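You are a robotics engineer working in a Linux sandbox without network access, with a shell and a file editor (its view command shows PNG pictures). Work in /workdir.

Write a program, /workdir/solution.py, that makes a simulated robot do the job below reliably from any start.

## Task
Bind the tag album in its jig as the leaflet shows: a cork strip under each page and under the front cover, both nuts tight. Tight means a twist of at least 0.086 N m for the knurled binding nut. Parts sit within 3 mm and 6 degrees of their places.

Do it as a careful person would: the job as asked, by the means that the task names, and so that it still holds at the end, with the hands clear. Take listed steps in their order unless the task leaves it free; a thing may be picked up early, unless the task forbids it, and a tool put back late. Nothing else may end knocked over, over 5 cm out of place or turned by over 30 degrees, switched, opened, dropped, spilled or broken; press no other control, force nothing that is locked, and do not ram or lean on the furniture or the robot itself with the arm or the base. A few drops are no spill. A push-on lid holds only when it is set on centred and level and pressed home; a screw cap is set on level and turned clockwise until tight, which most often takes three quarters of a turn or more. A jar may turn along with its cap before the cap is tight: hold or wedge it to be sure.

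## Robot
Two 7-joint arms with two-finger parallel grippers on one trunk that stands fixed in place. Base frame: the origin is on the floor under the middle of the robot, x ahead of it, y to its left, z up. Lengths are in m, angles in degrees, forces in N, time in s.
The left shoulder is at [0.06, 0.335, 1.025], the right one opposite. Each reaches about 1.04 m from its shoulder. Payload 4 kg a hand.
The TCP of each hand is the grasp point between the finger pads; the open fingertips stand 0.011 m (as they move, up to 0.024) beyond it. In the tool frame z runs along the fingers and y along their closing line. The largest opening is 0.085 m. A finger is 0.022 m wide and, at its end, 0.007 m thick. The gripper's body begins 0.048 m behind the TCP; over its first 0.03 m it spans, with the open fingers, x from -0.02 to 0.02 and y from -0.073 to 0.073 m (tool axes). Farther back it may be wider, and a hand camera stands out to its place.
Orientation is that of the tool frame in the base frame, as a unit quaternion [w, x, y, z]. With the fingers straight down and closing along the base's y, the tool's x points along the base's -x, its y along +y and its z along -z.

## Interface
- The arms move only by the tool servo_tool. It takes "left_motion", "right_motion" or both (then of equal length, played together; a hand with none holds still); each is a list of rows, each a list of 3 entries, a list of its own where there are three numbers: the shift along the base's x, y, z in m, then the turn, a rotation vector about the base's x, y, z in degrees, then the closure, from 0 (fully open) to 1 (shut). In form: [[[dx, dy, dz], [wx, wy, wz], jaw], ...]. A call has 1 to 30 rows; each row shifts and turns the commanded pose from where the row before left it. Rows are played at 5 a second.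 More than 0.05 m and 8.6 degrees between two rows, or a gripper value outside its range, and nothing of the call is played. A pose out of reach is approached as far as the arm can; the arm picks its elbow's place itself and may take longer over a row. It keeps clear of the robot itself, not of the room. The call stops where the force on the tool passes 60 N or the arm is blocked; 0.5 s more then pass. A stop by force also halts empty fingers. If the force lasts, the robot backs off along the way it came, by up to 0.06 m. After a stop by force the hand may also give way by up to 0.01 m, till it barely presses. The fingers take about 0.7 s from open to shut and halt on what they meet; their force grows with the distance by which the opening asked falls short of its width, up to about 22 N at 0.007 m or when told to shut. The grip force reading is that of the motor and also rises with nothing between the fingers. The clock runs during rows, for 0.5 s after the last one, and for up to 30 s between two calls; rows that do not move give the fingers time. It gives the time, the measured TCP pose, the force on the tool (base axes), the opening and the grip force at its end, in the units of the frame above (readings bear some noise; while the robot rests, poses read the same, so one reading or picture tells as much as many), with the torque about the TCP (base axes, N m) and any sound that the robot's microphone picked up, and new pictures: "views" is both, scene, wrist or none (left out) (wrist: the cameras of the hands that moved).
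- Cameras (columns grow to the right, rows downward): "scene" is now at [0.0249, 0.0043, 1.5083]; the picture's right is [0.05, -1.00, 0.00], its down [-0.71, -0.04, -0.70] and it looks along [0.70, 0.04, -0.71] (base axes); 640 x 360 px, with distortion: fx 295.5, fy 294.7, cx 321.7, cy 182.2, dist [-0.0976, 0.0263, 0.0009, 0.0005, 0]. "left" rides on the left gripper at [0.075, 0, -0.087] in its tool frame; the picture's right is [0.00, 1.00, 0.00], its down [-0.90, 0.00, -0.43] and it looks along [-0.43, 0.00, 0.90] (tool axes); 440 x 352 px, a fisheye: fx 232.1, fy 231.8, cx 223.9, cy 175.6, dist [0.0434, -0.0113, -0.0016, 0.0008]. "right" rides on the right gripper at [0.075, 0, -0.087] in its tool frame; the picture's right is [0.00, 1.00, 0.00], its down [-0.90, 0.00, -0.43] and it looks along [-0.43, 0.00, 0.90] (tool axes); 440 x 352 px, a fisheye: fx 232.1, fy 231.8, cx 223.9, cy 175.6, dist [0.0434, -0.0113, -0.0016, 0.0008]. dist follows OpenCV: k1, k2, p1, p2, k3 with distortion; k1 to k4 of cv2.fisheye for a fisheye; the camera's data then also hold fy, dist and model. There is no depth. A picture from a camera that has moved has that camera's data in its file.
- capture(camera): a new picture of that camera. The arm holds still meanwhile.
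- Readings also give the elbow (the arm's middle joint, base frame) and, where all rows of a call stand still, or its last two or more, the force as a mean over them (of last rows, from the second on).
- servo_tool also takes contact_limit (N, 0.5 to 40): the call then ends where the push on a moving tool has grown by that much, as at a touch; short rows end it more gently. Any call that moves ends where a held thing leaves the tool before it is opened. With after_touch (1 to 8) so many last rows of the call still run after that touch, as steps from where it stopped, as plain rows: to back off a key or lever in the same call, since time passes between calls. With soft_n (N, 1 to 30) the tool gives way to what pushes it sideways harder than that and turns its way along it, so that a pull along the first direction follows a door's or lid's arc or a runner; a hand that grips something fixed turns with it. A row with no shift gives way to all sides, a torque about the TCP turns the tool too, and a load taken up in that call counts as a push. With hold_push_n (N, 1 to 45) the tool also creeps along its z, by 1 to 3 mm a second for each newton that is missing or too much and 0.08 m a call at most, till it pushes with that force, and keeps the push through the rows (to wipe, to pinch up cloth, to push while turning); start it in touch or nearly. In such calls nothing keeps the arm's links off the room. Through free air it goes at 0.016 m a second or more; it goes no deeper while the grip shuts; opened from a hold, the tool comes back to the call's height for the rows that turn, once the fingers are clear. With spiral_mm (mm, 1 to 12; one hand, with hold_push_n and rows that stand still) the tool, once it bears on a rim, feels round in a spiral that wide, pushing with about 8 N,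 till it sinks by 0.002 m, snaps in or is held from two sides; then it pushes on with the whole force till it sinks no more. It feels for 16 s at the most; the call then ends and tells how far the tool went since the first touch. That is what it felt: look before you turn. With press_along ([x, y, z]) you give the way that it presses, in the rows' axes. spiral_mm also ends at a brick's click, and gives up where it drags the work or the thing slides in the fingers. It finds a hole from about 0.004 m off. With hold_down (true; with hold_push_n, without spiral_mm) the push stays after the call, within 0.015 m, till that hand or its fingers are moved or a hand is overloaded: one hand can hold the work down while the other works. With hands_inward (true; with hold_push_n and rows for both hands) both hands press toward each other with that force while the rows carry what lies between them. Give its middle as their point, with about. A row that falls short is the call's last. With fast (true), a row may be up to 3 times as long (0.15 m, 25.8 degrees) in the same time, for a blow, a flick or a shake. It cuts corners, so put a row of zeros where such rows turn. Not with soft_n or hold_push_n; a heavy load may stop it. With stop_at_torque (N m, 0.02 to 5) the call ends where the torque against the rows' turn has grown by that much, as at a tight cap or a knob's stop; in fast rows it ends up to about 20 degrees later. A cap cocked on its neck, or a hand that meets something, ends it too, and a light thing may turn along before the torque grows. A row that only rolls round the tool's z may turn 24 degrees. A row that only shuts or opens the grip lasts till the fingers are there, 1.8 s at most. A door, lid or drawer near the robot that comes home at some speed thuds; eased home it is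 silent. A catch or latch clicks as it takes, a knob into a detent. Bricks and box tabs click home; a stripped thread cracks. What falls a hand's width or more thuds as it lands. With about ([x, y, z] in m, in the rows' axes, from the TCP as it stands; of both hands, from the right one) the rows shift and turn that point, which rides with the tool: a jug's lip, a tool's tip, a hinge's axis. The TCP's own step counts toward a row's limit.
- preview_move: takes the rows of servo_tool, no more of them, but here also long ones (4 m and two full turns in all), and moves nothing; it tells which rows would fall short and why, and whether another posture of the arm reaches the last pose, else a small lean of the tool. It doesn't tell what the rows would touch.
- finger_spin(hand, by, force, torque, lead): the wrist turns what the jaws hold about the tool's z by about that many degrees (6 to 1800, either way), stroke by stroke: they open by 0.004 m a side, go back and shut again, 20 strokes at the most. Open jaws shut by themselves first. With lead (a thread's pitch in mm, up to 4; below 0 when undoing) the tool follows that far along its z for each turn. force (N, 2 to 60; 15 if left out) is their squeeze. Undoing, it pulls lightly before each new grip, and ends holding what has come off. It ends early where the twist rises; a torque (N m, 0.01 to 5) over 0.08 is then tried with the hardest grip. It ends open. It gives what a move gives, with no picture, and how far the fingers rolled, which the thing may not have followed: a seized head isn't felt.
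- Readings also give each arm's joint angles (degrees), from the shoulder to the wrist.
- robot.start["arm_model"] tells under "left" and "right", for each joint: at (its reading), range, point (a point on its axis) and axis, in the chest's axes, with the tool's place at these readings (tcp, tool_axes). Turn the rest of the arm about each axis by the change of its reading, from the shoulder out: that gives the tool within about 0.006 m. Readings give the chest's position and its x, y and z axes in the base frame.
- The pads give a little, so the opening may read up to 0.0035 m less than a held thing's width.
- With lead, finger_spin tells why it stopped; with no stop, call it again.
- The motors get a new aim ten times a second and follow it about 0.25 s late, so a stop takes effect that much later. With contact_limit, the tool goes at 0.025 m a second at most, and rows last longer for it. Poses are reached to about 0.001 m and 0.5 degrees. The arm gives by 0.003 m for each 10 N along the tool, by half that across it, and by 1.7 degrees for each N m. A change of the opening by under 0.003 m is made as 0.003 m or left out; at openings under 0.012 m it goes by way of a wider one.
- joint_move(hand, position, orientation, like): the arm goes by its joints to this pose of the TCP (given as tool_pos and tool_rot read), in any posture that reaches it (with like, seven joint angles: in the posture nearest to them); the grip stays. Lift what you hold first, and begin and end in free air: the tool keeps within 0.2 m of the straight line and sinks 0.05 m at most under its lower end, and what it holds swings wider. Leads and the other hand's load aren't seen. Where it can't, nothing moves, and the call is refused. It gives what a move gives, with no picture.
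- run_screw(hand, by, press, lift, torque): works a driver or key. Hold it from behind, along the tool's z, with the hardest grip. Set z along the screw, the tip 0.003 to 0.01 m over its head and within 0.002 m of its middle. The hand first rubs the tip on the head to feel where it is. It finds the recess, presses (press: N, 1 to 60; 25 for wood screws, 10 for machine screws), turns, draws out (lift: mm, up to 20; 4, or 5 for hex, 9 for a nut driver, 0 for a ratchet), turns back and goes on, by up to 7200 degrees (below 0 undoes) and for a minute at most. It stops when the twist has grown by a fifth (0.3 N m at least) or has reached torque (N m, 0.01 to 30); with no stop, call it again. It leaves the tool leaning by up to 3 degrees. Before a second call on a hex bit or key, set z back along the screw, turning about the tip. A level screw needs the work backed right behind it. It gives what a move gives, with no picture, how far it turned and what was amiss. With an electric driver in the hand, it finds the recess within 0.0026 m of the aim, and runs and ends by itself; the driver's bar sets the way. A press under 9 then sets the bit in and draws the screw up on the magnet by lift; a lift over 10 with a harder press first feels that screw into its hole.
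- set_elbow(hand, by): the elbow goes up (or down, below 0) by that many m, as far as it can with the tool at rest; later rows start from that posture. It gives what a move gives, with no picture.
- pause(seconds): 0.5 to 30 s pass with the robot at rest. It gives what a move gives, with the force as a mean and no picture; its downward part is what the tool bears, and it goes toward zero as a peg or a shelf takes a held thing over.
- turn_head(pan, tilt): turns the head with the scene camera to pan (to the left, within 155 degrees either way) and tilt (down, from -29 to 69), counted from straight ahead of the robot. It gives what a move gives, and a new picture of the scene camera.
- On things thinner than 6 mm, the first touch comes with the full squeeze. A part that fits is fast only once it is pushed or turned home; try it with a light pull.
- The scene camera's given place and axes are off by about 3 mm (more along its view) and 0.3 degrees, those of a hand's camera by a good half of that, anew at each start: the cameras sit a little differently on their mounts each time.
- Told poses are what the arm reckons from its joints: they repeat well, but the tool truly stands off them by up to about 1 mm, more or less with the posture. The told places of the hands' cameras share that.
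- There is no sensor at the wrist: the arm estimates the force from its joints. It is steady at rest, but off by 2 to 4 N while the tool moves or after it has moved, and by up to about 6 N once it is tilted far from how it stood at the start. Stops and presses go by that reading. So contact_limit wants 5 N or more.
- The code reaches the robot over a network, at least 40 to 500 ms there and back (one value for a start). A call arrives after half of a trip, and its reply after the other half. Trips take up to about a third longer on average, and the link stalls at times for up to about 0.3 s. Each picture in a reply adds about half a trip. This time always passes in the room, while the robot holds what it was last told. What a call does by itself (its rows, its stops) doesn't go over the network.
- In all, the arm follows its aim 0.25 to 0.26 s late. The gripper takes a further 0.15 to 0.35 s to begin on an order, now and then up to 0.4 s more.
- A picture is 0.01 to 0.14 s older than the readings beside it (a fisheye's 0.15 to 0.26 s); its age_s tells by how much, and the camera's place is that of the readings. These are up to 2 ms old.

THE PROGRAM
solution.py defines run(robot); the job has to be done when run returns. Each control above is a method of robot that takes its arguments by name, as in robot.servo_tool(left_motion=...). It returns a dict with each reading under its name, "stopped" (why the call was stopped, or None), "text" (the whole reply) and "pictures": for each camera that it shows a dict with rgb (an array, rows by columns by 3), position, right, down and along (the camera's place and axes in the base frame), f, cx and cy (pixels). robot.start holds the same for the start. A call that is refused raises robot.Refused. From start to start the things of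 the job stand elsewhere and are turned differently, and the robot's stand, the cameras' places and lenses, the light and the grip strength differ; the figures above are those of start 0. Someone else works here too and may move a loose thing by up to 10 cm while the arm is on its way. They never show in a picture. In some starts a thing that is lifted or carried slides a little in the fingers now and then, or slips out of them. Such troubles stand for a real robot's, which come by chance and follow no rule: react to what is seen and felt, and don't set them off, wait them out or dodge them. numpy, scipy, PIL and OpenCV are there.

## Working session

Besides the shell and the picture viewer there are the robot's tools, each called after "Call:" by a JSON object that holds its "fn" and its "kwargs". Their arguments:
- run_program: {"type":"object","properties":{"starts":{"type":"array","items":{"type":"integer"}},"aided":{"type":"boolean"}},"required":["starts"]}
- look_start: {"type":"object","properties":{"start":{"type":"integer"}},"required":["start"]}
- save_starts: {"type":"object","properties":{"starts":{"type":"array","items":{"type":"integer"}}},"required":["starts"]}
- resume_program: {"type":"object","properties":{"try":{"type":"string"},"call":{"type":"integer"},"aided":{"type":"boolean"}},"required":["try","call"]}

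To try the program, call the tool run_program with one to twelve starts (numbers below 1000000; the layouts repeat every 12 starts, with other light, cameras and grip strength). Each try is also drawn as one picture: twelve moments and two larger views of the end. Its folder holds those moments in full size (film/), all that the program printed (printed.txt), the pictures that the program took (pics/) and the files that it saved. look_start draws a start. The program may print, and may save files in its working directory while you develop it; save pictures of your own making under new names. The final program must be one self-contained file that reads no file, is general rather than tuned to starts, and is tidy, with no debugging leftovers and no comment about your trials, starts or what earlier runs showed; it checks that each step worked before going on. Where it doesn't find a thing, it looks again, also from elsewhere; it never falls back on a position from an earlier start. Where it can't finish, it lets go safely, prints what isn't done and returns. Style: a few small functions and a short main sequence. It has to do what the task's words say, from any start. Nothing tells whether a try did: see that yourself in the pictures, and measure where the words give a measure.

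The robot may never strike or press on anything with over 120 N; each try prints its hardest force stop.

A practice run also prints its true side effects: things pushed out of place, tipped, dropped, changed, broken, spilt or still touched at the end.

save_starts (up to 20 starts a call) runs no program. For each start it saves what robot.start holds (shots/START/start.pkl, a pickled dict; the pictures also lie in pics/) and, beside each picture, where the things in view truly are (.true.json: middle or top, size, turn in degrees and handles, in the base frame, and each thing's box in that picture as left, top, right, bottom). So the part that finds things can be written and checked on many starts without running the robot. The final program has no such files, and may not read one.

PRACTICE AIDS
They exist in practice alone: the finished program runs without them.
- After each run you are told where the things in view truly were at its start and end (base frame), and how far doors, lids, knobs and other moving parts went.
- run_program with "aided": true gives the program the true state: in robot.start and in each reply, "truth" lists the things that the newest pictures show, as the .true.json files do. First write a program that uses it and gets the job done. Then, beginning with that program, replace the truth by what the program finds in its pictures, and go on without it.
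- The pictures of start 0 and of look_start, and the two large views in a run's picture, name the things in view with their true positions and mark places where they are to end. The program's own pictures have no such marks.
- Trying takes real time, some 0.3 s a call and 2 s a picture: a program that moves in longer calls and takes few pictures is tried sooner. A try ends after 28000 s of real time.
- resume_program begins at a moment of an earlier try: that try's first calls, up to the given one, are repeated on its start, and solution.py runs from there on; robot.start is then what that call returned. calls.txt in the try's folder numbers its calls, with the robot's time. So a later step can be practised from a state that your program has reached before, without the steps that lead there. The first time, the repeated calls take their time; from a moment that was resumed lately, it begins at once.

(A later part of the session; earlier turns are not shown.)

```bash
cd /workdir && cat src/a_vision.py
```

```text
"""Bind the tag album in its jig.

Poses are 4 x 4 matrices along the base's axes, in metres, with heights counted from the
work top. The frame of a part lies in the middle of its underside, with x along its length.
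Drawings of parts are in millimetres.
"""
from contextlib import suppress
from itertools import product

import cv2
import numpy as np
from scipy.ndimage import gaussian_filter1d
from scipy.optimize import differential_evolution
from scipy.spatial.transform import Rotation

MM = 0.001


# ---------------------------------------------------------------- geometry

def turn(x=0.0, y=0.0, z=0.0):
    frame = np.eye(4)
    frame[:3, :3] = cv2.Rodrigues(np.radians([x, y, z]))[0]
    return frame


def pose(x=0.0, y=0.0, z=0.0, yaw=0.0):
    frame = turn(z=yaw)
    frame[:3, 3] = x, y, z
    return frame


def rotation_vector(frame):
    return Rotation.from_matrix(frame[:3, :3]).as_rotvec(degrees=True)


def moved(frame, shift, rotation):
    """The pose shifted, and turned about its own origin, along and about the base's axes."""
    result = turn(*rotation) @ frame
    result[:3, 3] = frame[:3, 3] + shift
    return result


def mix(a, b, share):
    """The pose that lies this share of the way from a to b."""
    return moved(a, share * (b - a)[:3, 3], share * rotation_vector(b @ np.linalg.inv(a)))


def between(start, end, count=6):
    return [mix(start, end, share) for share in np.linspace(0, 1, count)]


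def raised(frame, by):
    return pose(z=by) @ frame


def level(frame, z):
    return pose(frame[0, 3], frame[1, 3], z, heading(frame))


def place(frame, points):
    return np.asarray(points) @ frame[:3, :3].T + frame[:3, 3]


def heading(frame):
    return np.degrees(np.arctan2(-frame[0, 1], frame[1, 1]))


def tilt(frame):
    return np.degrees(np.arccos(min(1.0, abs(frame[2, 2]))))


def wrap(angle, period=360):
    return (angle + period / 2) % period - period / 2


def apart(a, b):
    return np.hypot(*(a[:2, 3] - b[:2, 3]))


def box(x0, y0, x1, y1):
    return [(x1, y1), (x0, y1), (x0, y0), (x1, y0)]


def circle(x, y, radius):
    angles = np.linspace(0, 2 * np.pi, max(16, int(4 * radius)), endpoint=False)
    return np.c_[x + radius * np.cos(angles), y + radius * np.sin(angles)]


def ring(radius):
    return np.pad(circle(0, 0, radius), ((0, 0), (0, 1))) * MM


def edge_points(polygon, height):
    """Points along a counter-clockwise polygon, each with its outward normal."""
    corners, rows = np.array(polygon, float), []
    for start, end in zip(corners, np.roll(corners, -1, axis=0)):
        length = np.linalg.norm(end - start)
        along = (end - start) / length
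        steps = np.linspace(1.5, length - 1.5, int(length / 1.5)) if length > 5 else [length / 2]
        rows += [[*(start + along * s) * MM, height * MM, along[1], -along[0], 0] for s in steps]
    return np.array(rows)


# ---------------------------------------------------------------- the parts

class Shape:
    """A flat part: its outline, the marks on its top, and the tint of what lies between them.

    A tint is (log red/green, log blue/green), counted from the tint of the work top.
    """

    def __init__(self, name, outline, height, tint, marks=(), period=360, spread=(0.06, 0.08)):
        self.name, self.tint, self.spread, self.period = name, tint, spread, period
        self.outline, self.marks = np.array(outline, float), [np.array(m, float) for m in marks]
        self.height = height * MM
        self.length, self.width = np.ptp(self.outline, axis=0) * MM
        self.narrowest = min(self.length, self.width)
        self.edges = np.vstack([edge_points(p, height) for p in [outline, *marks]])
        self.rim = np.arange(len(self.edges)) < len(edge_points(outline, height))

    def stencil(self, yaw, cell):
        """Weights that reward the part's tint inside the outline and punish it just outside."""
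        half = int((np.hypot(self.length, self.width) / 2 + 8 * MM) / cell)
        to_cells = pose(yaw=yaw)[:2, :2].T * MM / cell

        def filled(polygons):
            canvas = np.zeros((2 * half + 1, 2 * half + 1), np.uint8)
            for polygon in polygons:
                corners = np.round((polygon @ to_cells + half) * 16).astype(np.int32)
                cv2.fillPoly(canvas, [corners], 1, shift=4)
            return canvas

        body = filled([self.outline])
        inside = body & ~filled(self.marks)
        outside = cv2.dilate(body, np.ones((3, 3), np.uint8), iterations=round(5 * MM / cell)) & ~inside
        return (inside / inside.sum() - outside / outside.sum()).astype(np.float32)


TAG = [(65, 28), (-53, 28), (-65, 16), (-65, -16), (-53, -28), (65, -28)]
POSTS = [(-30, 20), (50, 20)]
HOLES = [circle(x, y, 3) for x, y in POSTS]
EYELET = [circle(-56, 0, 6.2), circle(-56, 0, 2.55)]
PHOTO = [[(20.9, 9.6), (-13.0, 7.3), (-11.4, -24.6), (23.4, -22.4)],
         [(-9.0, -21.7), (20.4, -19.3), (14.2, -11.3), (9.2, -14.4), (0.2, -6.7), (-9.2, -16.6)]]
LABEL = [box(-20.2, -20.1, 40, 2)]

BACK = Shape('back cover', TAG, 3, (-0.20, 0.17), EYELET + PHOTO, spread=(0.09, 0.09))
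GREEN = Shape('green page', TAG, 3, (-0.16, -0.16), HOLES + EYELET + PHOTO, spread=(0.07, 0.08))
PINK = Shape('pink page', TAG, 3, (0.20, 0.07), HOLES + EYELET + PHOTO)
FRONT = Shape('front cover', TAG, 3, (0.18, -0.32), HOLES + EYELET + LABEL)
STRIP = Shape('cork strip', box(-52, -7.5, 52, 7.5), 5, (0.24, -0.35),
              [circle(-40, 0, 3), circle(40, 0, 3)], period=180)
EDGEWISE = Shape('cork strip on its edge', box(-52, -2.5, 52, 2.5), 15, STRIP.tint, period=180)

BRASS, BRASS_SPREAD = (0.19, -0.78), (0.09, 0.2)
NUT = Shape('nut', circle(0, 0, 10), 13, BRASS, period=1, spread=BRASS_SPREAD)
UPTURNED = Shape('upturned nut', circle(0, 0, 10), 13, BRASS, period=1, spread=BRASS_SPREAD)
LYING = Shape('lying nut', box(-5, -10, 8, 10), 20, BRASS, spread=BRASS_SPREAD)
NUT_DRUMS = ((9.6, 3.5, 12.5), (6.2, 0.3, 3.5))     # head and collar: radius, from, to
NUTS = {NUT: pose(),                       # how the nut's body stands in the frame of each stance
        UPTURNED: pose(z=13 * MM) @ turn(y=180),
        LYING: pose(8 * MM, 0, 10 * MM) @ turn(y=-90)}


class Part:
    """A loose part: the pose in which it was last seen, and the close look at it there, if there was one."""

    def __init__(self, shape, frame):
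        self.shape, self.frame, self.view = shape, frame, None
        self.tumbled = False     # whether it may have fallen to where it lies

    @property
    def kind(self):
        return NUT if self.shape in NUTS else STRIP if self.shape is EDGEWISE else self.shape

    def rim(self, frame=None):
        """Points round its underside."""
        return place(self.frame if frame is None else frame, self.shape.edges[self.shape.rim, :3] * [1, 1, 0])

    def covers(self, points):
        """Which points lie within its outline and well under its top."""
        x, y, z = place(np.linalg.inv(self.frame), points).T
        return (abs(x) < self.shape.length / 2) & (abs(y) < self.shape.width / 2) & (z < self.shape.height - 3.5 * MM)


# ---------------------------------------------------------------- seeing

def tints(rgb):
    smooth = cv2.GaussianBlur(rgb.astype(np.float32), (0, 0), 1.2) + 4
    return np.log(smooth[..., [0, 2]] / smooth[..., [1]])


def commonest_tint(rgb):
    """The tint of the work top, in a picture whose upper half it mostly fills."""
    samples = tints(rgb)[50:170, 40:-40].reshape(-1, 2)
    tint = np.median(samples, axis=0)
    for radius in (0.1, 0.05, 0.03):
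        distances = np.linalg.norm(samples - tint, axis=1)
        tint = np.median(samples[distances <= max(radius, np.median(distances) / 2)], axis=0)
    return tint


class View:
    """A picture of a hand camera, with the means to look up places of the room in it."""

    def __init__(self, picture, origin, tool, gap, neutral):
        self.picture, self.origin, self.tool, self.gap = picture, origin, tool, gap
        self.tints = tints(picture['rgb']) - neutral
        self.strangeness = np.linalg.norm(self.tints, axis=-1).astype(np.float32)
        balanced = cv2.GaussianBlur(picture['rgb'] / np.exp([neutral[0], 0, neutral[1]]), (0, 0), 0.6)
        self.colours = (balanced @ np.transpose([[0.3, 0.5, 0.2], [2.5, -2.5, 0], [0, -2.5, 2.5]])).astype(np.float32)
        self.axes = np.array([picture['right'], picture['down'], picture['along']])

    def project(self, points):
        x, y, z = np.moveaxis((points - self.origin) @ self.axes.T, -1, 0)
        radius = np.hypot(x, y) + 1e-12
        angle = np.arctan2(radius, z)
        scale = angle * np.polyval([*self.picture['dist'][::-1], 1], angle ** 2) / radius
        return np.stack([self.picture['f'] * scale * x + self.picture['cx'],
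                         self.picture['fy'] * scale * y + self.picture['cy']], axis=-1)

    def sample(self, image, points):
        pixels = self.project(points).astype(np.float32)
        return cv2.remap(image, pixels[..., 0], pixels[..., 1], cv2.INTER_CUBIC,
                         borderMode=cv2.BORDER_REPLICATE)

    def sees(self, points):
        """Which points lie inside the picture and are not hidden by the hand."""
        middle = np.array(self.colours.shape[1::-1]) / 2
        pixels = self.project(points) - middle
        seen = (np.abs(pixels) < middle - 4).all(-1) & (np.linalg.norm(pixels, axis=-1) < 240)
        to_tool = np.linalg.inv(self.tool)
        eye = place(to_tool, self.origin)
        rays = place(to_tool, points) - eye
        for x, z, y in ((0.012, fingertip(self.gap) + MM, self.gap / 2 - MM),
                        (-0.012, fingertip(self.gap) + MM, self.gap / 2 - MM),
                        (0.02, -0.025, self.gap / 4), (0.02, -0.045, 0)):
            share = (x - eye[0]) / np.minimum(rays[..., 0], -1e-9)
            crossing = eye + share[..., None] * rays
            seen &= ~((share < 1.02) & (crossing[..., 2] < z) & (np.abs(crossing[..., 1]) > y))
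        return seen

    def at_height(self, frame, z):
        """The level pose at this height that lies on the same line of sight."""
        ray = frame[:3, 3] - self.origin
        return pose(*self.origin + ray * (z - self.origin[2]) / ray[2], heading(frame))

    def likeness(self, shape):
        return np.exp(-0.5 * (((self.tints - shape.tint) / shape.spread) ** 2).sum(-1)).astype(np.float32)

    def tinted(self, shape, points):
        """How much the points in view have the shape's tint, from 0 to 1."""
        seen = self.sees(points)
        return (self.sample(self.likeness(shape), points[None])[0] * seen).sum() / max(1, seen.sum())

    def cluttered(self, points):
        """Which points show something on the work top, taken to be about as high as the rests."""
        points = np.maximum(points, [-np.inf, -np.inf, 7 * MM])
        return (self.sample(self.strangeness, points[None])[0] > 0.2) & self.sees(points)

    def bare(self, grid):
        """Which points of a grid show nothing but the plain work top."""
        grey = np.log(cv2.GaussianBlur(self.colours[..., 0], (0, 0), 0.8) + 4)
        plain = (self.strangeness < 0.08) & (np.hypot(*np.gradient(grey)) < 0.025)
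        return self.sample(plain.astype(np.float32), grid) > 0.5


def fingertip(gap):
    """How far the fingertips stand beyond the TCP at this opening."""
    return np.interp(gap, [0, 0.0125, 0.0343, 0.0554, 0.0683, 0.085],
                     [0.0235, 0.0238, 0.0226, 0.0194, 0.0163, 0.0107])


def plan(centre, half, z, cell):
    """A level grid of points round a centre; its columns run along x, its rows along y."""
    xs, ys = (np.arange(-h, h + cell / 2, cell) + c for c, h in zip(centre, half))
    return np.stack([*np.meshgrid(xs, ys), np.full((len(ys), len(xs)), z)], axis=-1)


def sightings(view, shape, centre, half, z, cell=1.5 * MM):
    """Rough poses at which the shape may lie at about this height, the likeliest first."""
    grid = plan(centre, np.add(half, shape.length / 2 + 10 * MM), z + shape.height, cell)
    tinted = view.sample(view.likeness(shape), grid) * view.sees(grid)
    yaws = np.arange(0, shape.period, 4)
    scores = np.array([cv2.filter2D(tinted, -1, shape.stencil(yaw, cell), borderType=cv2.BORDER_CONSTANT)
                       for yaw in yaws])
    best = scores.max(0) * (np.abs(grid[..., :2] - centre) <= half).all(-1)
    found = []
    while best.max() > 0.22 and len(found) < 6:
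        row, column = np.unravel_index(best.argmax(), best.shape)
        found.append(pose(*grid[row, column, :2], z, yaws[scores[:, row, column].argmax()]))
        cv2.circle(best, (int(column), int(row)), int(0.9 * max(shape.width, shape.height) / cell), 0, -1)
    return found


def silhouette(view, shape, frame):
    """The shape's edge points; where a side wall faces the camera, its foot takes the top's place."""
    points, normals = shape.edges[:, :3].copy(), shape.edges[:, 3:]
    eye = place(np.linalg.inv(frame), view.origin)
    points[shape.rim & (((eye - points) * normals).sum(1) > 0), 2] = 0
    return points, normals


def nearest_edges(view, points, normals, reach):
    """For each point, the place of the clearest edge along its normal, and that edge's contrast."""
    steps = np.arange(-reach - MM, reach + MM, 0.1 * MM)
    colours = view.sample(view.colours, points[:, None] + steps[:, None] * normals[:, None])
    slopes = np.linalg.norm(gaussian_filter1d(colours, 2.5, axis=1, order=1), axis=2)
    peaks = (slopes >= np.roll(slopes, 1, 1)) & (slopes >= np.roll(slopes, -1, 1)) & (np.abs(steps) <= reach)
    weighted = peaks * slopes * np.exp(-(steps / reach) ** 2)
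    chosen = weighted.argmax(1)
    rows = np.arange(len(points))
    contrast = (peaks * slopes / (colours[..., 0] + 20))[rows, chosen] * 10
    return points + steps[chosen, None] * normals, contrast


def nudged(frame, step):
    return frame @ pose(*step[:3] * MM) @ turn(*step[3:])


def fit(view, shape, guess, slack, reaches=(3.5, 2.0, 1.2, 1.0)):
    """Lay the shape's edges on those of the picture.

    The slack tells how far the guess may be off (mm along, then degrees about its axes).
    Gives the pose and the share of the edge points in view that met an edge, with those
    that face along the shape counting as much as those that face across it.
    """
    step = np.zeros(6)
    for reach in reaches:
        frame = nudged(guess, step)
        points, normals = silhouette(view, shape, frame)
        seen = view.sees(place(frame, points))
        if seen.mean() < 0.4:
            return guess, 0.0
        endwise = np.abs(normals[seen, 0]) > 0.7
        points, normals = points[seen], normals[seen] @ frame[:3, :3].T
        world = place(frame, points)
        edges, contrast = nearest_edges(view, world, normals, reach * MM)
        along = view.project(world + np.cross(frame[:3, 2], normals) * 0.1 * MM) - view.project(world)
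        across = along[:, ::-1] * [1, -1] / np.linalg.norm(along, axis=1, keepdims=True)
        targets, clear = view.project(edges), contrast > 0.04

        def misses(trial):
            return ((view.project(place(nudged(guess, trial), points)) - targets) * across).sum(1)

        slopes = np.array([misses(step + 0.01 * axis) - misses(step) for axis in np.eye(6)]).T / 0.01
        prior = np.diag(1 / np.square(slack))
        for width in np.array([1.0, 0.7, 0.5, 0.4, 0.4]) * reach:
            miss = misses(step)
            weighted = slopes.T * (clear / (1 + (miss / width) ** 2) ** 2)
            step = step - np.linalg.solve(weighted @ slopes + prior, weighted @ miss + prior @ step)
    met = clear & (np.abs(misses(step)) < 0.8)
    return nudged(guess, step), np.mean([met[group].sum() / max(1, group.sum()) for group in (endwise, ~endwise)])


def best_fit(view, shape, guesses, slack, least=0.7):
    """The best of the fits from several guesses, or None if the shape is not there."""
    frame, share = max((fit(view, shape, guess, slack) for guess in guesses), key=lambda result: result[1])
    inside = shape.edges[shape.rim, :3] - min(4 * MM, shape.width / 2) * shape.edges[shape.rim, 3:]
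    return frame if share > least and view.tinted(shape, place(frame, inside)) > 0.25 else None


def around(frame):
    return [frame @ pose(x * MM, y * MM) for x, y in ((0, 0), (-2.5, 0), (2.5, 0), (0, -1.5), (0, 1.5))]


def overlap(shape, a, b):
    x, y, _ = np.abs(place(np.linalg.inv(a), b[:3, 3]))
    return x < 0.9 * shape.length and y < 0.9 * shape.width


def slanted(view, shape, guess):
    """The pose near a guess, at any height and slant, whose outline takes in the most of the shape's tint."""
    outline = silhouette(view, shape, guess)[0][shape.rim][::2]
    filled = cv2.erode(cv2.dilate(view.likeness(shape), np.ones((15, 15))), np.ones((13, 13)))
    row_sums = np.cumsum(filled - 0.3, axis=1)

    def frame_at(step):
        return nudged(view.at_height(guess, step[2] * MM), step * [1, 1, 0, 1, 1, 1])

    def cost(step):
        points = place(frame_at(step), outline)
        rows = view.project(points)[:, 1]
        taken_in = view.sample(row_sums, points[None])[0] @ (np.roll(rows, 1) - np.roll(rows, -1))
        sunk = max(0, -points[:, 2].min())
        return -taken_in * (1 - 10 * sunk - np.hypot(*step[3:5]) / 2000)

    roll = 1 if shape is STRIP else 35
    limits = [(-30, 30), (-15, 15), (0, 58), (-roll, roll), (-35, 35), (-20, 20)]
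    return frame_at(differential_evolution(cost, limits, seed=0, popsize=10, tol=0.002, polish=False).x)


def match_card(view, shape, guess, any_way):
    """The page or strip that lies near a guess, or None."""
    guesses, slack = around(guess), np.array([5, 5, 5, 1 if shape.period < 360 else 3, 3, 5])
    if any_way:
        guess = slanted(view, shape, guess)
        guesses, slack = around(guess) + around(guess @ pose(yaw=180)), 2 * slack
    frame = best_fit(view, shape, guesses, slack, least=0.9 if shape is EDGEWISE else 0.7)
    return None if frame is None else Part(shape, frame)


def nut_image(view, body, grid):
    """How far each cell of a level grid is hidden from the camera by a nut with its body in this pose."""
    mask = np.zeros(grid.shape[:2], np.uint8)
    for radius, *heights in NUT_DRUMS:
        rays = place(body, [(x * MM, y * MM, z * MM) for x, y in circle(0, 0, radius) for z in heights]) - view.origin
        spots = view.origin + rays * (grid[0, 0, 2] - view.origin[2]) / rays[:, 2:]
        cells = (spots - grid[0, 0])[:, :2] / (grid[1, 1] - grid[0, 0])[:2]
        cv2.fillConvexPoly(mask, cv2.convexHull(np.round(cells * 16).astype(np.int32)), 1, shift=4)
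    return cv2.GaussianBlur(mask.astype(np.float32), (0, 0), 3)


def match_nut(view, spot, any_way, cell=0.4 * MM):
    """The nut that lies near a spot, in the stance whose outline matches best, or None."""
    grid, patch = (plan(spot[:2, 3], (half, half), spot[2, 3] + 8 * MM, cell) for half in (0.016, 0.024))
    yellow = -view.sample(view.tints[..., 1].astype(np.float32), patch)

    def match(shape, yaw=0):
        image = nut_image(view, pose(*spot[:3, 3], yaw) @ NUTS[shape], grid)
        _, score, _, corner = cv2.minMaxLoc(cv2.matchTemplate(yellow, image, cv2.TM_CCOEFF_NORMED))
        return score, Part(shape, pose(*spot[:3, 3] + patch[corner[::-1]] - grid[0, 0], yaw))

    def grey(nut, radius):
        return view.sample(view.colours[..., 0], place(nut.frame @ NUTS[UPTURNED], [ring(radius)])).mean()

    score, nut = match(UPTURNED)
    shows_hole = grey(nut, 1) < 0.5 * grey(nut, 4.5)
    if not shows_hole:
        score, nut = match(NUT)
        lying = max((match(LYING, yaw) for yaw in range(0, 360, 6)), key=lambda result: result[0])
        if lying[0] > score + 0.025:
            score, nut = lying
    return nut if score > (0.68 if any_way else 0.8) else None


def locate(view, shape, centre, half, z, any_way=False):
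    """All parts of this kind near a centre, at about this height: those that lie flat and clear, or in any way."""
    found = locate(view, EDGEWISE, centre, half, max(0, z - 7 * MM)) if any_way and shape is STRIP else []
    for guess in sightings(view, shape, centre, half, z):
        if not any(overlap(shape, part.frame, guess) for part in found):
            part = match_nut(view, guess, any_way) if shape is NUT else match_card(view, shape, guess, any_way)
            found += [] if part is None else [part]
    return found
```

```bash
cd /workdir && cat src/c_bench.py
```

```text
# ---------------------------------------------------------------- the bench

JIG_LENGTH, JIG_WIDTH, JIG_HEIGHT = 0.16, 0.072, 0.017
JIG_YAW = -90            # the eyelets point to the robot's left
POST_SHOULDER, POST_TIP = 0.0425, 0.052
OVER_JIG, OVER_RESTS, OVER_GROUND = POST_TIP + 0.016, 0.026, 0.01     # heights at which parts are carried
VIEW, HOVER = POST_TIP + 0.03, POST_TIP + 0.036     # heights of the TCP for a close look at the pile, at a part
REST_HEIGHT = 0.010
LAYERS = (BACK, STRIP, GREEN, STRIP, PINK, STRIP, FRONT)
CELL = 2 * MM
GRID = plan((0.68, 0.02), (0.24, 0.5), 0, CELL)


def footprint(frame, length, width):
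    local = np.abs(place(np.linalg.inv(level(frame, 0)), GRID))
    return (local[..., 0] <= length / 2) & (local[..., 1] <= width / 2)


def room_in(free):
    """For each cell its distance from the nearest taken one; below zero inside taken ground."""
    inner, outer = (cv2.distanceTransform(mask.astype(np.uint8), cv2.DIST_L2, 5) for mask in (free, ~free))
    return (inner - outer) * CELL


def room_at(room, points):
    cells = np.round((np.asarray(points)[..., :2] - GRID[0, 0, :2]) / CELL).astype(int)
    return room[np.clip(cells[..., 1], 0, room.shape[0] - 1), np.clip(cells[..., 0], 0, room.shape[1] - 1)]


class Bench:
    """What is known of the work top: the jig, the pile in it, the loose parts, the free ground."""

    def __init__(self, robot):
        self.left, self.right = self.arms = Arm(robot, 'left'), Arm(robot, 'right')
        self.pile = [(BACK, JIG_HEIGHT)]
        self.jig = self.home = self.spot = self.free = None
        self.loose = []
        self.fastened = set()     # the posts whose nuts are tight
        self.berth = None         # the place on its rest from which the next layer was taken
        self.misses = []          # where the fingertips came down in vain since the last good grip

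    def use(self, arm):
        """Give the bench to one arm."""
        (self.right if arm is self.left else self.left).stand_aside()
        arm.rise()
        return arm

    @property
    def pile_top(self):
        shape, z = self.pile[-1]
        return z + shape.height

    @property
    def top_page(self):
        return [layer for layer in self.pile if layer[0] is not STRIP][-1]

    def seat(self, shape, z, jig=None):
        """Where a page or a strip lies on the posts at this height."""
        x, y = np.mean(POSTS, axis=0) * MM if shape is STRIP else (0, 0)
        return (self.jig if jig is None else jig) @ pose(x, y, z)

    def post(self, index, z, jig=None):
        return (self.jig if jig is None else jig) @ pose(*np.multiply(POSTS[index], MM), z)

    def overview(self, arm, y, back=0.13):
        x = 0.72 if self.home is None else self.home[0, 3]
        arm.move(hand(pose(x - back, y, 0.2, 180), lean=15), gap=0.085)
        return arm.look()

    def find_jig(self):
        """Find the back cover, and from its size the height of the work top."""
        for arm, y, back in ((self.left, 0.04, 0.13), (self.right, -0.1, 0.2), (self.left, 0.25, 0.08)):
            view = self.overview(self.use(arm), y, back)
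            for rise in sorted(np.arange(-0.12, 0.1, 0.015), key=abs):
                for cover in locate(view, BACK, view.origin[:2], (0.2, 0.25), JIG_HEIGHT + rise):
                    for each in self.arms:
                        each.correct_top(cover.frame[2, 3] - JIG_HEIGHT)
                    self.jig = self.home = level(cover.frame, 0)
                    return
        raise Trouble('the jig with the back cover was not found')

    def survey(self, retry=0):
        """Look over the whole top for the jig, the loose parts and the free ground; by turns from two distances."""
        views, shift = [], 0.04 * (max(0, retry - 1) % 2)
        for arm in self.arms:
            self.use(arm)
            views += [self.overview(arm, arm.side * (y + shift), 0.13 + shift) for y in (0.05, 0.27)]
        page, z = self.top_page
        for view in views[::2]:
            for found in locate(view, page, view.origin[:2], (0.18, 0.25), z):
                self.jig = level(found.frame, 0) if apart(found.frame, self.jig) > 0.008 else self.jig
        self.loose = []
        for kind in (FRONT, GREEN, PINK, STRIP, NUT):
            if kind in self.to_come:
                self.list_parts(views, kind)
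        for part in self.loose:
            part.tumbled = retry > 0
        self.map_ground(views)

    def list_parts(self, views, kind):
        """List the loose parts of a kind: those that lie flat and clear, and while some are missing, the others."""
        heights = (0, self.pile_top) if kind is NUT else (7 * MM, 25 * MM, 45 * MM)
        for view, z, any_way in [*product(views, heights[:1], [False]), *product(views, heights, [True])]:
            if self.lacks(kind) or not any_way:
                for part in locate(view, kind, view.origin[:2], (0.18, 0.19), z, any_way):
                    on_jig = self.on_jig(view.at_height(part.frame, self.pile_top))
                    if on_jig == (z == self.pile_top) or (any_way and kind is not NUT):
                        self.remember(view, part)

    @property
    def to_come(self):
        return LAYERS[len(self.pile):] + (NUT,) * (len(POSTS) - len(self.fastened))

    def lacks(self, kind):
        return sum(part.kind is kind for part in self.loose) < self.to_come.count(kind)

    def over_jig(self, points, margin=0.0):
        local = np.abs(place(np.linalg.inv(self.jig), points))
        return (local[..., 0] < JIG_LENGTH / 2 + margin) & (local[..., 1] < JIG_WIDTH / 2 + margin)

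    def on_jig(self, frame, margin=0.0):
        return bool(self.over_jig(frame[:3, 3], margin))

    def from_posts(self, points):
        """How near each point is to a post, seen from above."""
        return np.minimum(*(np.linalg.norm(points[..., :2] - self.post(index, 0)[:2, 3], axis=-1) for index in (0, 1)))

    def obstructed(self, part, points):
        """Which of these points beside a part the fingertips could not go down to."""
        blocked = self.from_posts(points) < (14 if self.fastened else 9) * MM
        blocked |= self.over_jig(points) & (points[:, 2] < self.pile_top - 4 * MM)
        for other in self.loose:
            blocked |= other.covers(points) & (other is not part)
        for miss in self.misses:
            blocked |= np.linalg.norm(points[:, :2] - miss[:2], axis=1) < 6.5 * MM
        if part.view is not None:
            blocked |= part.view.cluttered(points) & (points[:, 2] < REST_HEIGHT - 3 * MM)
        return blocked

    def remember(self, view, part):
        """List a loose part, unless it is known, or only a print on the leaflet or a piece of something else."""
        ahead, aside = part.frame[:2, 3] - self.home[:2, 3]
        if (ahead > 0.06 and abs(aside) < 0.3) or part.frame[2, 3] > POST_TIP + 0.008:
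            return
        if part.kind is NUT:
            button = view.tinted(GREEN, place(part.frame, ring(14))) > 0.2
            if button or self.from_posts(part.frame[:3, 3]) < 0.01:
                return
        alike = [known for known in self.loose if part.kind is known.kind or (part.kind, known.kind) == (STRIP, FRONT)]
        if not any(overlap(known.kind, known.frame, frame) for known in alike
                   for frame in (part.frame, view.at_height(part.frame, known.frame[2, 3]))):
            self.loose.append(Part(part.kind, part.frame))

    def map_ground(self, views):
        distances = [np.where(view.sees(GRID), np.linalg.norm(GRID - view.origin, axis=-1), 9) for view in views]
        bare = np.choose(np.argmin(distances, axis=0), [view.bare(GRID) for view in views])
        bare &= np.min(distances, axis=0) < 9
        disc = cv2.getStructuringElement(cv2.MORPH_ELLIPSE, (11, 11))
        patches = cv2.connectedComponents(cv2.erode(bare.astype(np.uint8), disc))[1]
        beside_jig = patches[footprint(self.jig, JIG_LENGTH + 0.1, JIG_WIDTH + 0.05) & (patches > 0)]
        self.free = cv2.dilate(np.isin(patches, beside_jig).astype(np.uint8), disc) > 0
        for part in self.loose:
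            self.free |= footprint(part.frame, 0.05, 0.05) & (part.kind is NUT)
        self.free |= footprint(self.jig, JIG_LENGTH + 0.035, JIG_WIDTH + 0.03)

    def ground(self, but=None):
        """The free ground, less the jig and the loose parts with the room that fingers need beside them."""
        free = self.free & ~footprint(self.jig, JIG_LENGTH, JIG_WIDTH)
        for part in self.loose:
            if part is not but:
                free &= ~footprint(part.frame, part.kind.length, part.kind.width)
                free &= ~footprint(part.frame, 0.022, part.kind.width + (0 if part.kind is NUT else 0.03))
        return free

    def track(self):
        """The ground that the jig and the fingers on it pass over between its places."""
        stations = between(self.jig, self.spot) + between(self.spot, self.home)
        return np.any([footprint(frame, JIG_LENGTH + 0.01, JIG_WIDTH + 0.04) for frame in stations], axis=0)

    def in_the_way(self):
        """The loose parts that lie on the jig or on its track."""
        room = room_in(~self.track())
        return [part for part in self.loose if room_at(room, part.rim()).min() < 2 * MM]

    def free_spot(self, arm, near, radius, part=None, lean=0):
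        """The place nearest to a pose with this much room, in reach of an arm; for a part, off the track."""
        wrist = backed(hand(pose(z=0.06, yaw=heading(near)), lean), HAND_LENGTH)[:3, 3]
        room = room_in(self.ground() if part is None else self.ground(but=part) & ~self.track())
        cost = np.linalg.norm(GRID[..., :2] - near[:2, 3], axis=-1) + 20 * np.maximum(0, radius - room)
        cost[np.linalg.norm(GRID + wrist - arm.shoulder, axis=-1) > REACH] = np.inf
        best = np.unravel_index(cost.argmin(), cost.shape)
        if room[best] < 0.55 * radius:
            raise Trouble('there is no free ground in reach')
        return pose(*GRID[best], heading(near))

    def choose_spot(self):
        """A place for the jig near its home where both hands can stand upright over the posts."""
        room = room_in(self.free)
        rim = edge_points(np.array(box(-JIG_LENGTH, -JIG_WIDTH, JIG_LENGTH, JIG_WIDTH)) / 2 / MM, 0)[::4, :3]

        def cost(spot):
            work = ((self.left, self.seat(FRONT, VIEW, spot)), (self.left, self.post(0, VIEW, spot)),
                    (self.right, self.seat(STRIP, VIEW, spot)), (self.right, self.post(1, VIEW, spot)))
            stretch = max(arm.stretch(hand(frame)) for arm, frame in work)
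            tight = min(room_at(room, place(frame, rim)).min() for frame in between(self.jig, spot, 4)[1:])
            return (apart(spot, self.home) + 2 * max(0, stretch - REACH + 0.02)
                    + 50 * max(0, stretch - REACH + 0.005) + 10 * max(0, 0.005 - tight))

        spots = plan(self.home[:2, 3] - [0.07, 0], (0.08, 0.06), 0, 4 * MM).reshape(-1, 3)
        self.spot = min((pose(*point, JIG_YAW) for point in spots), key=cost)
```

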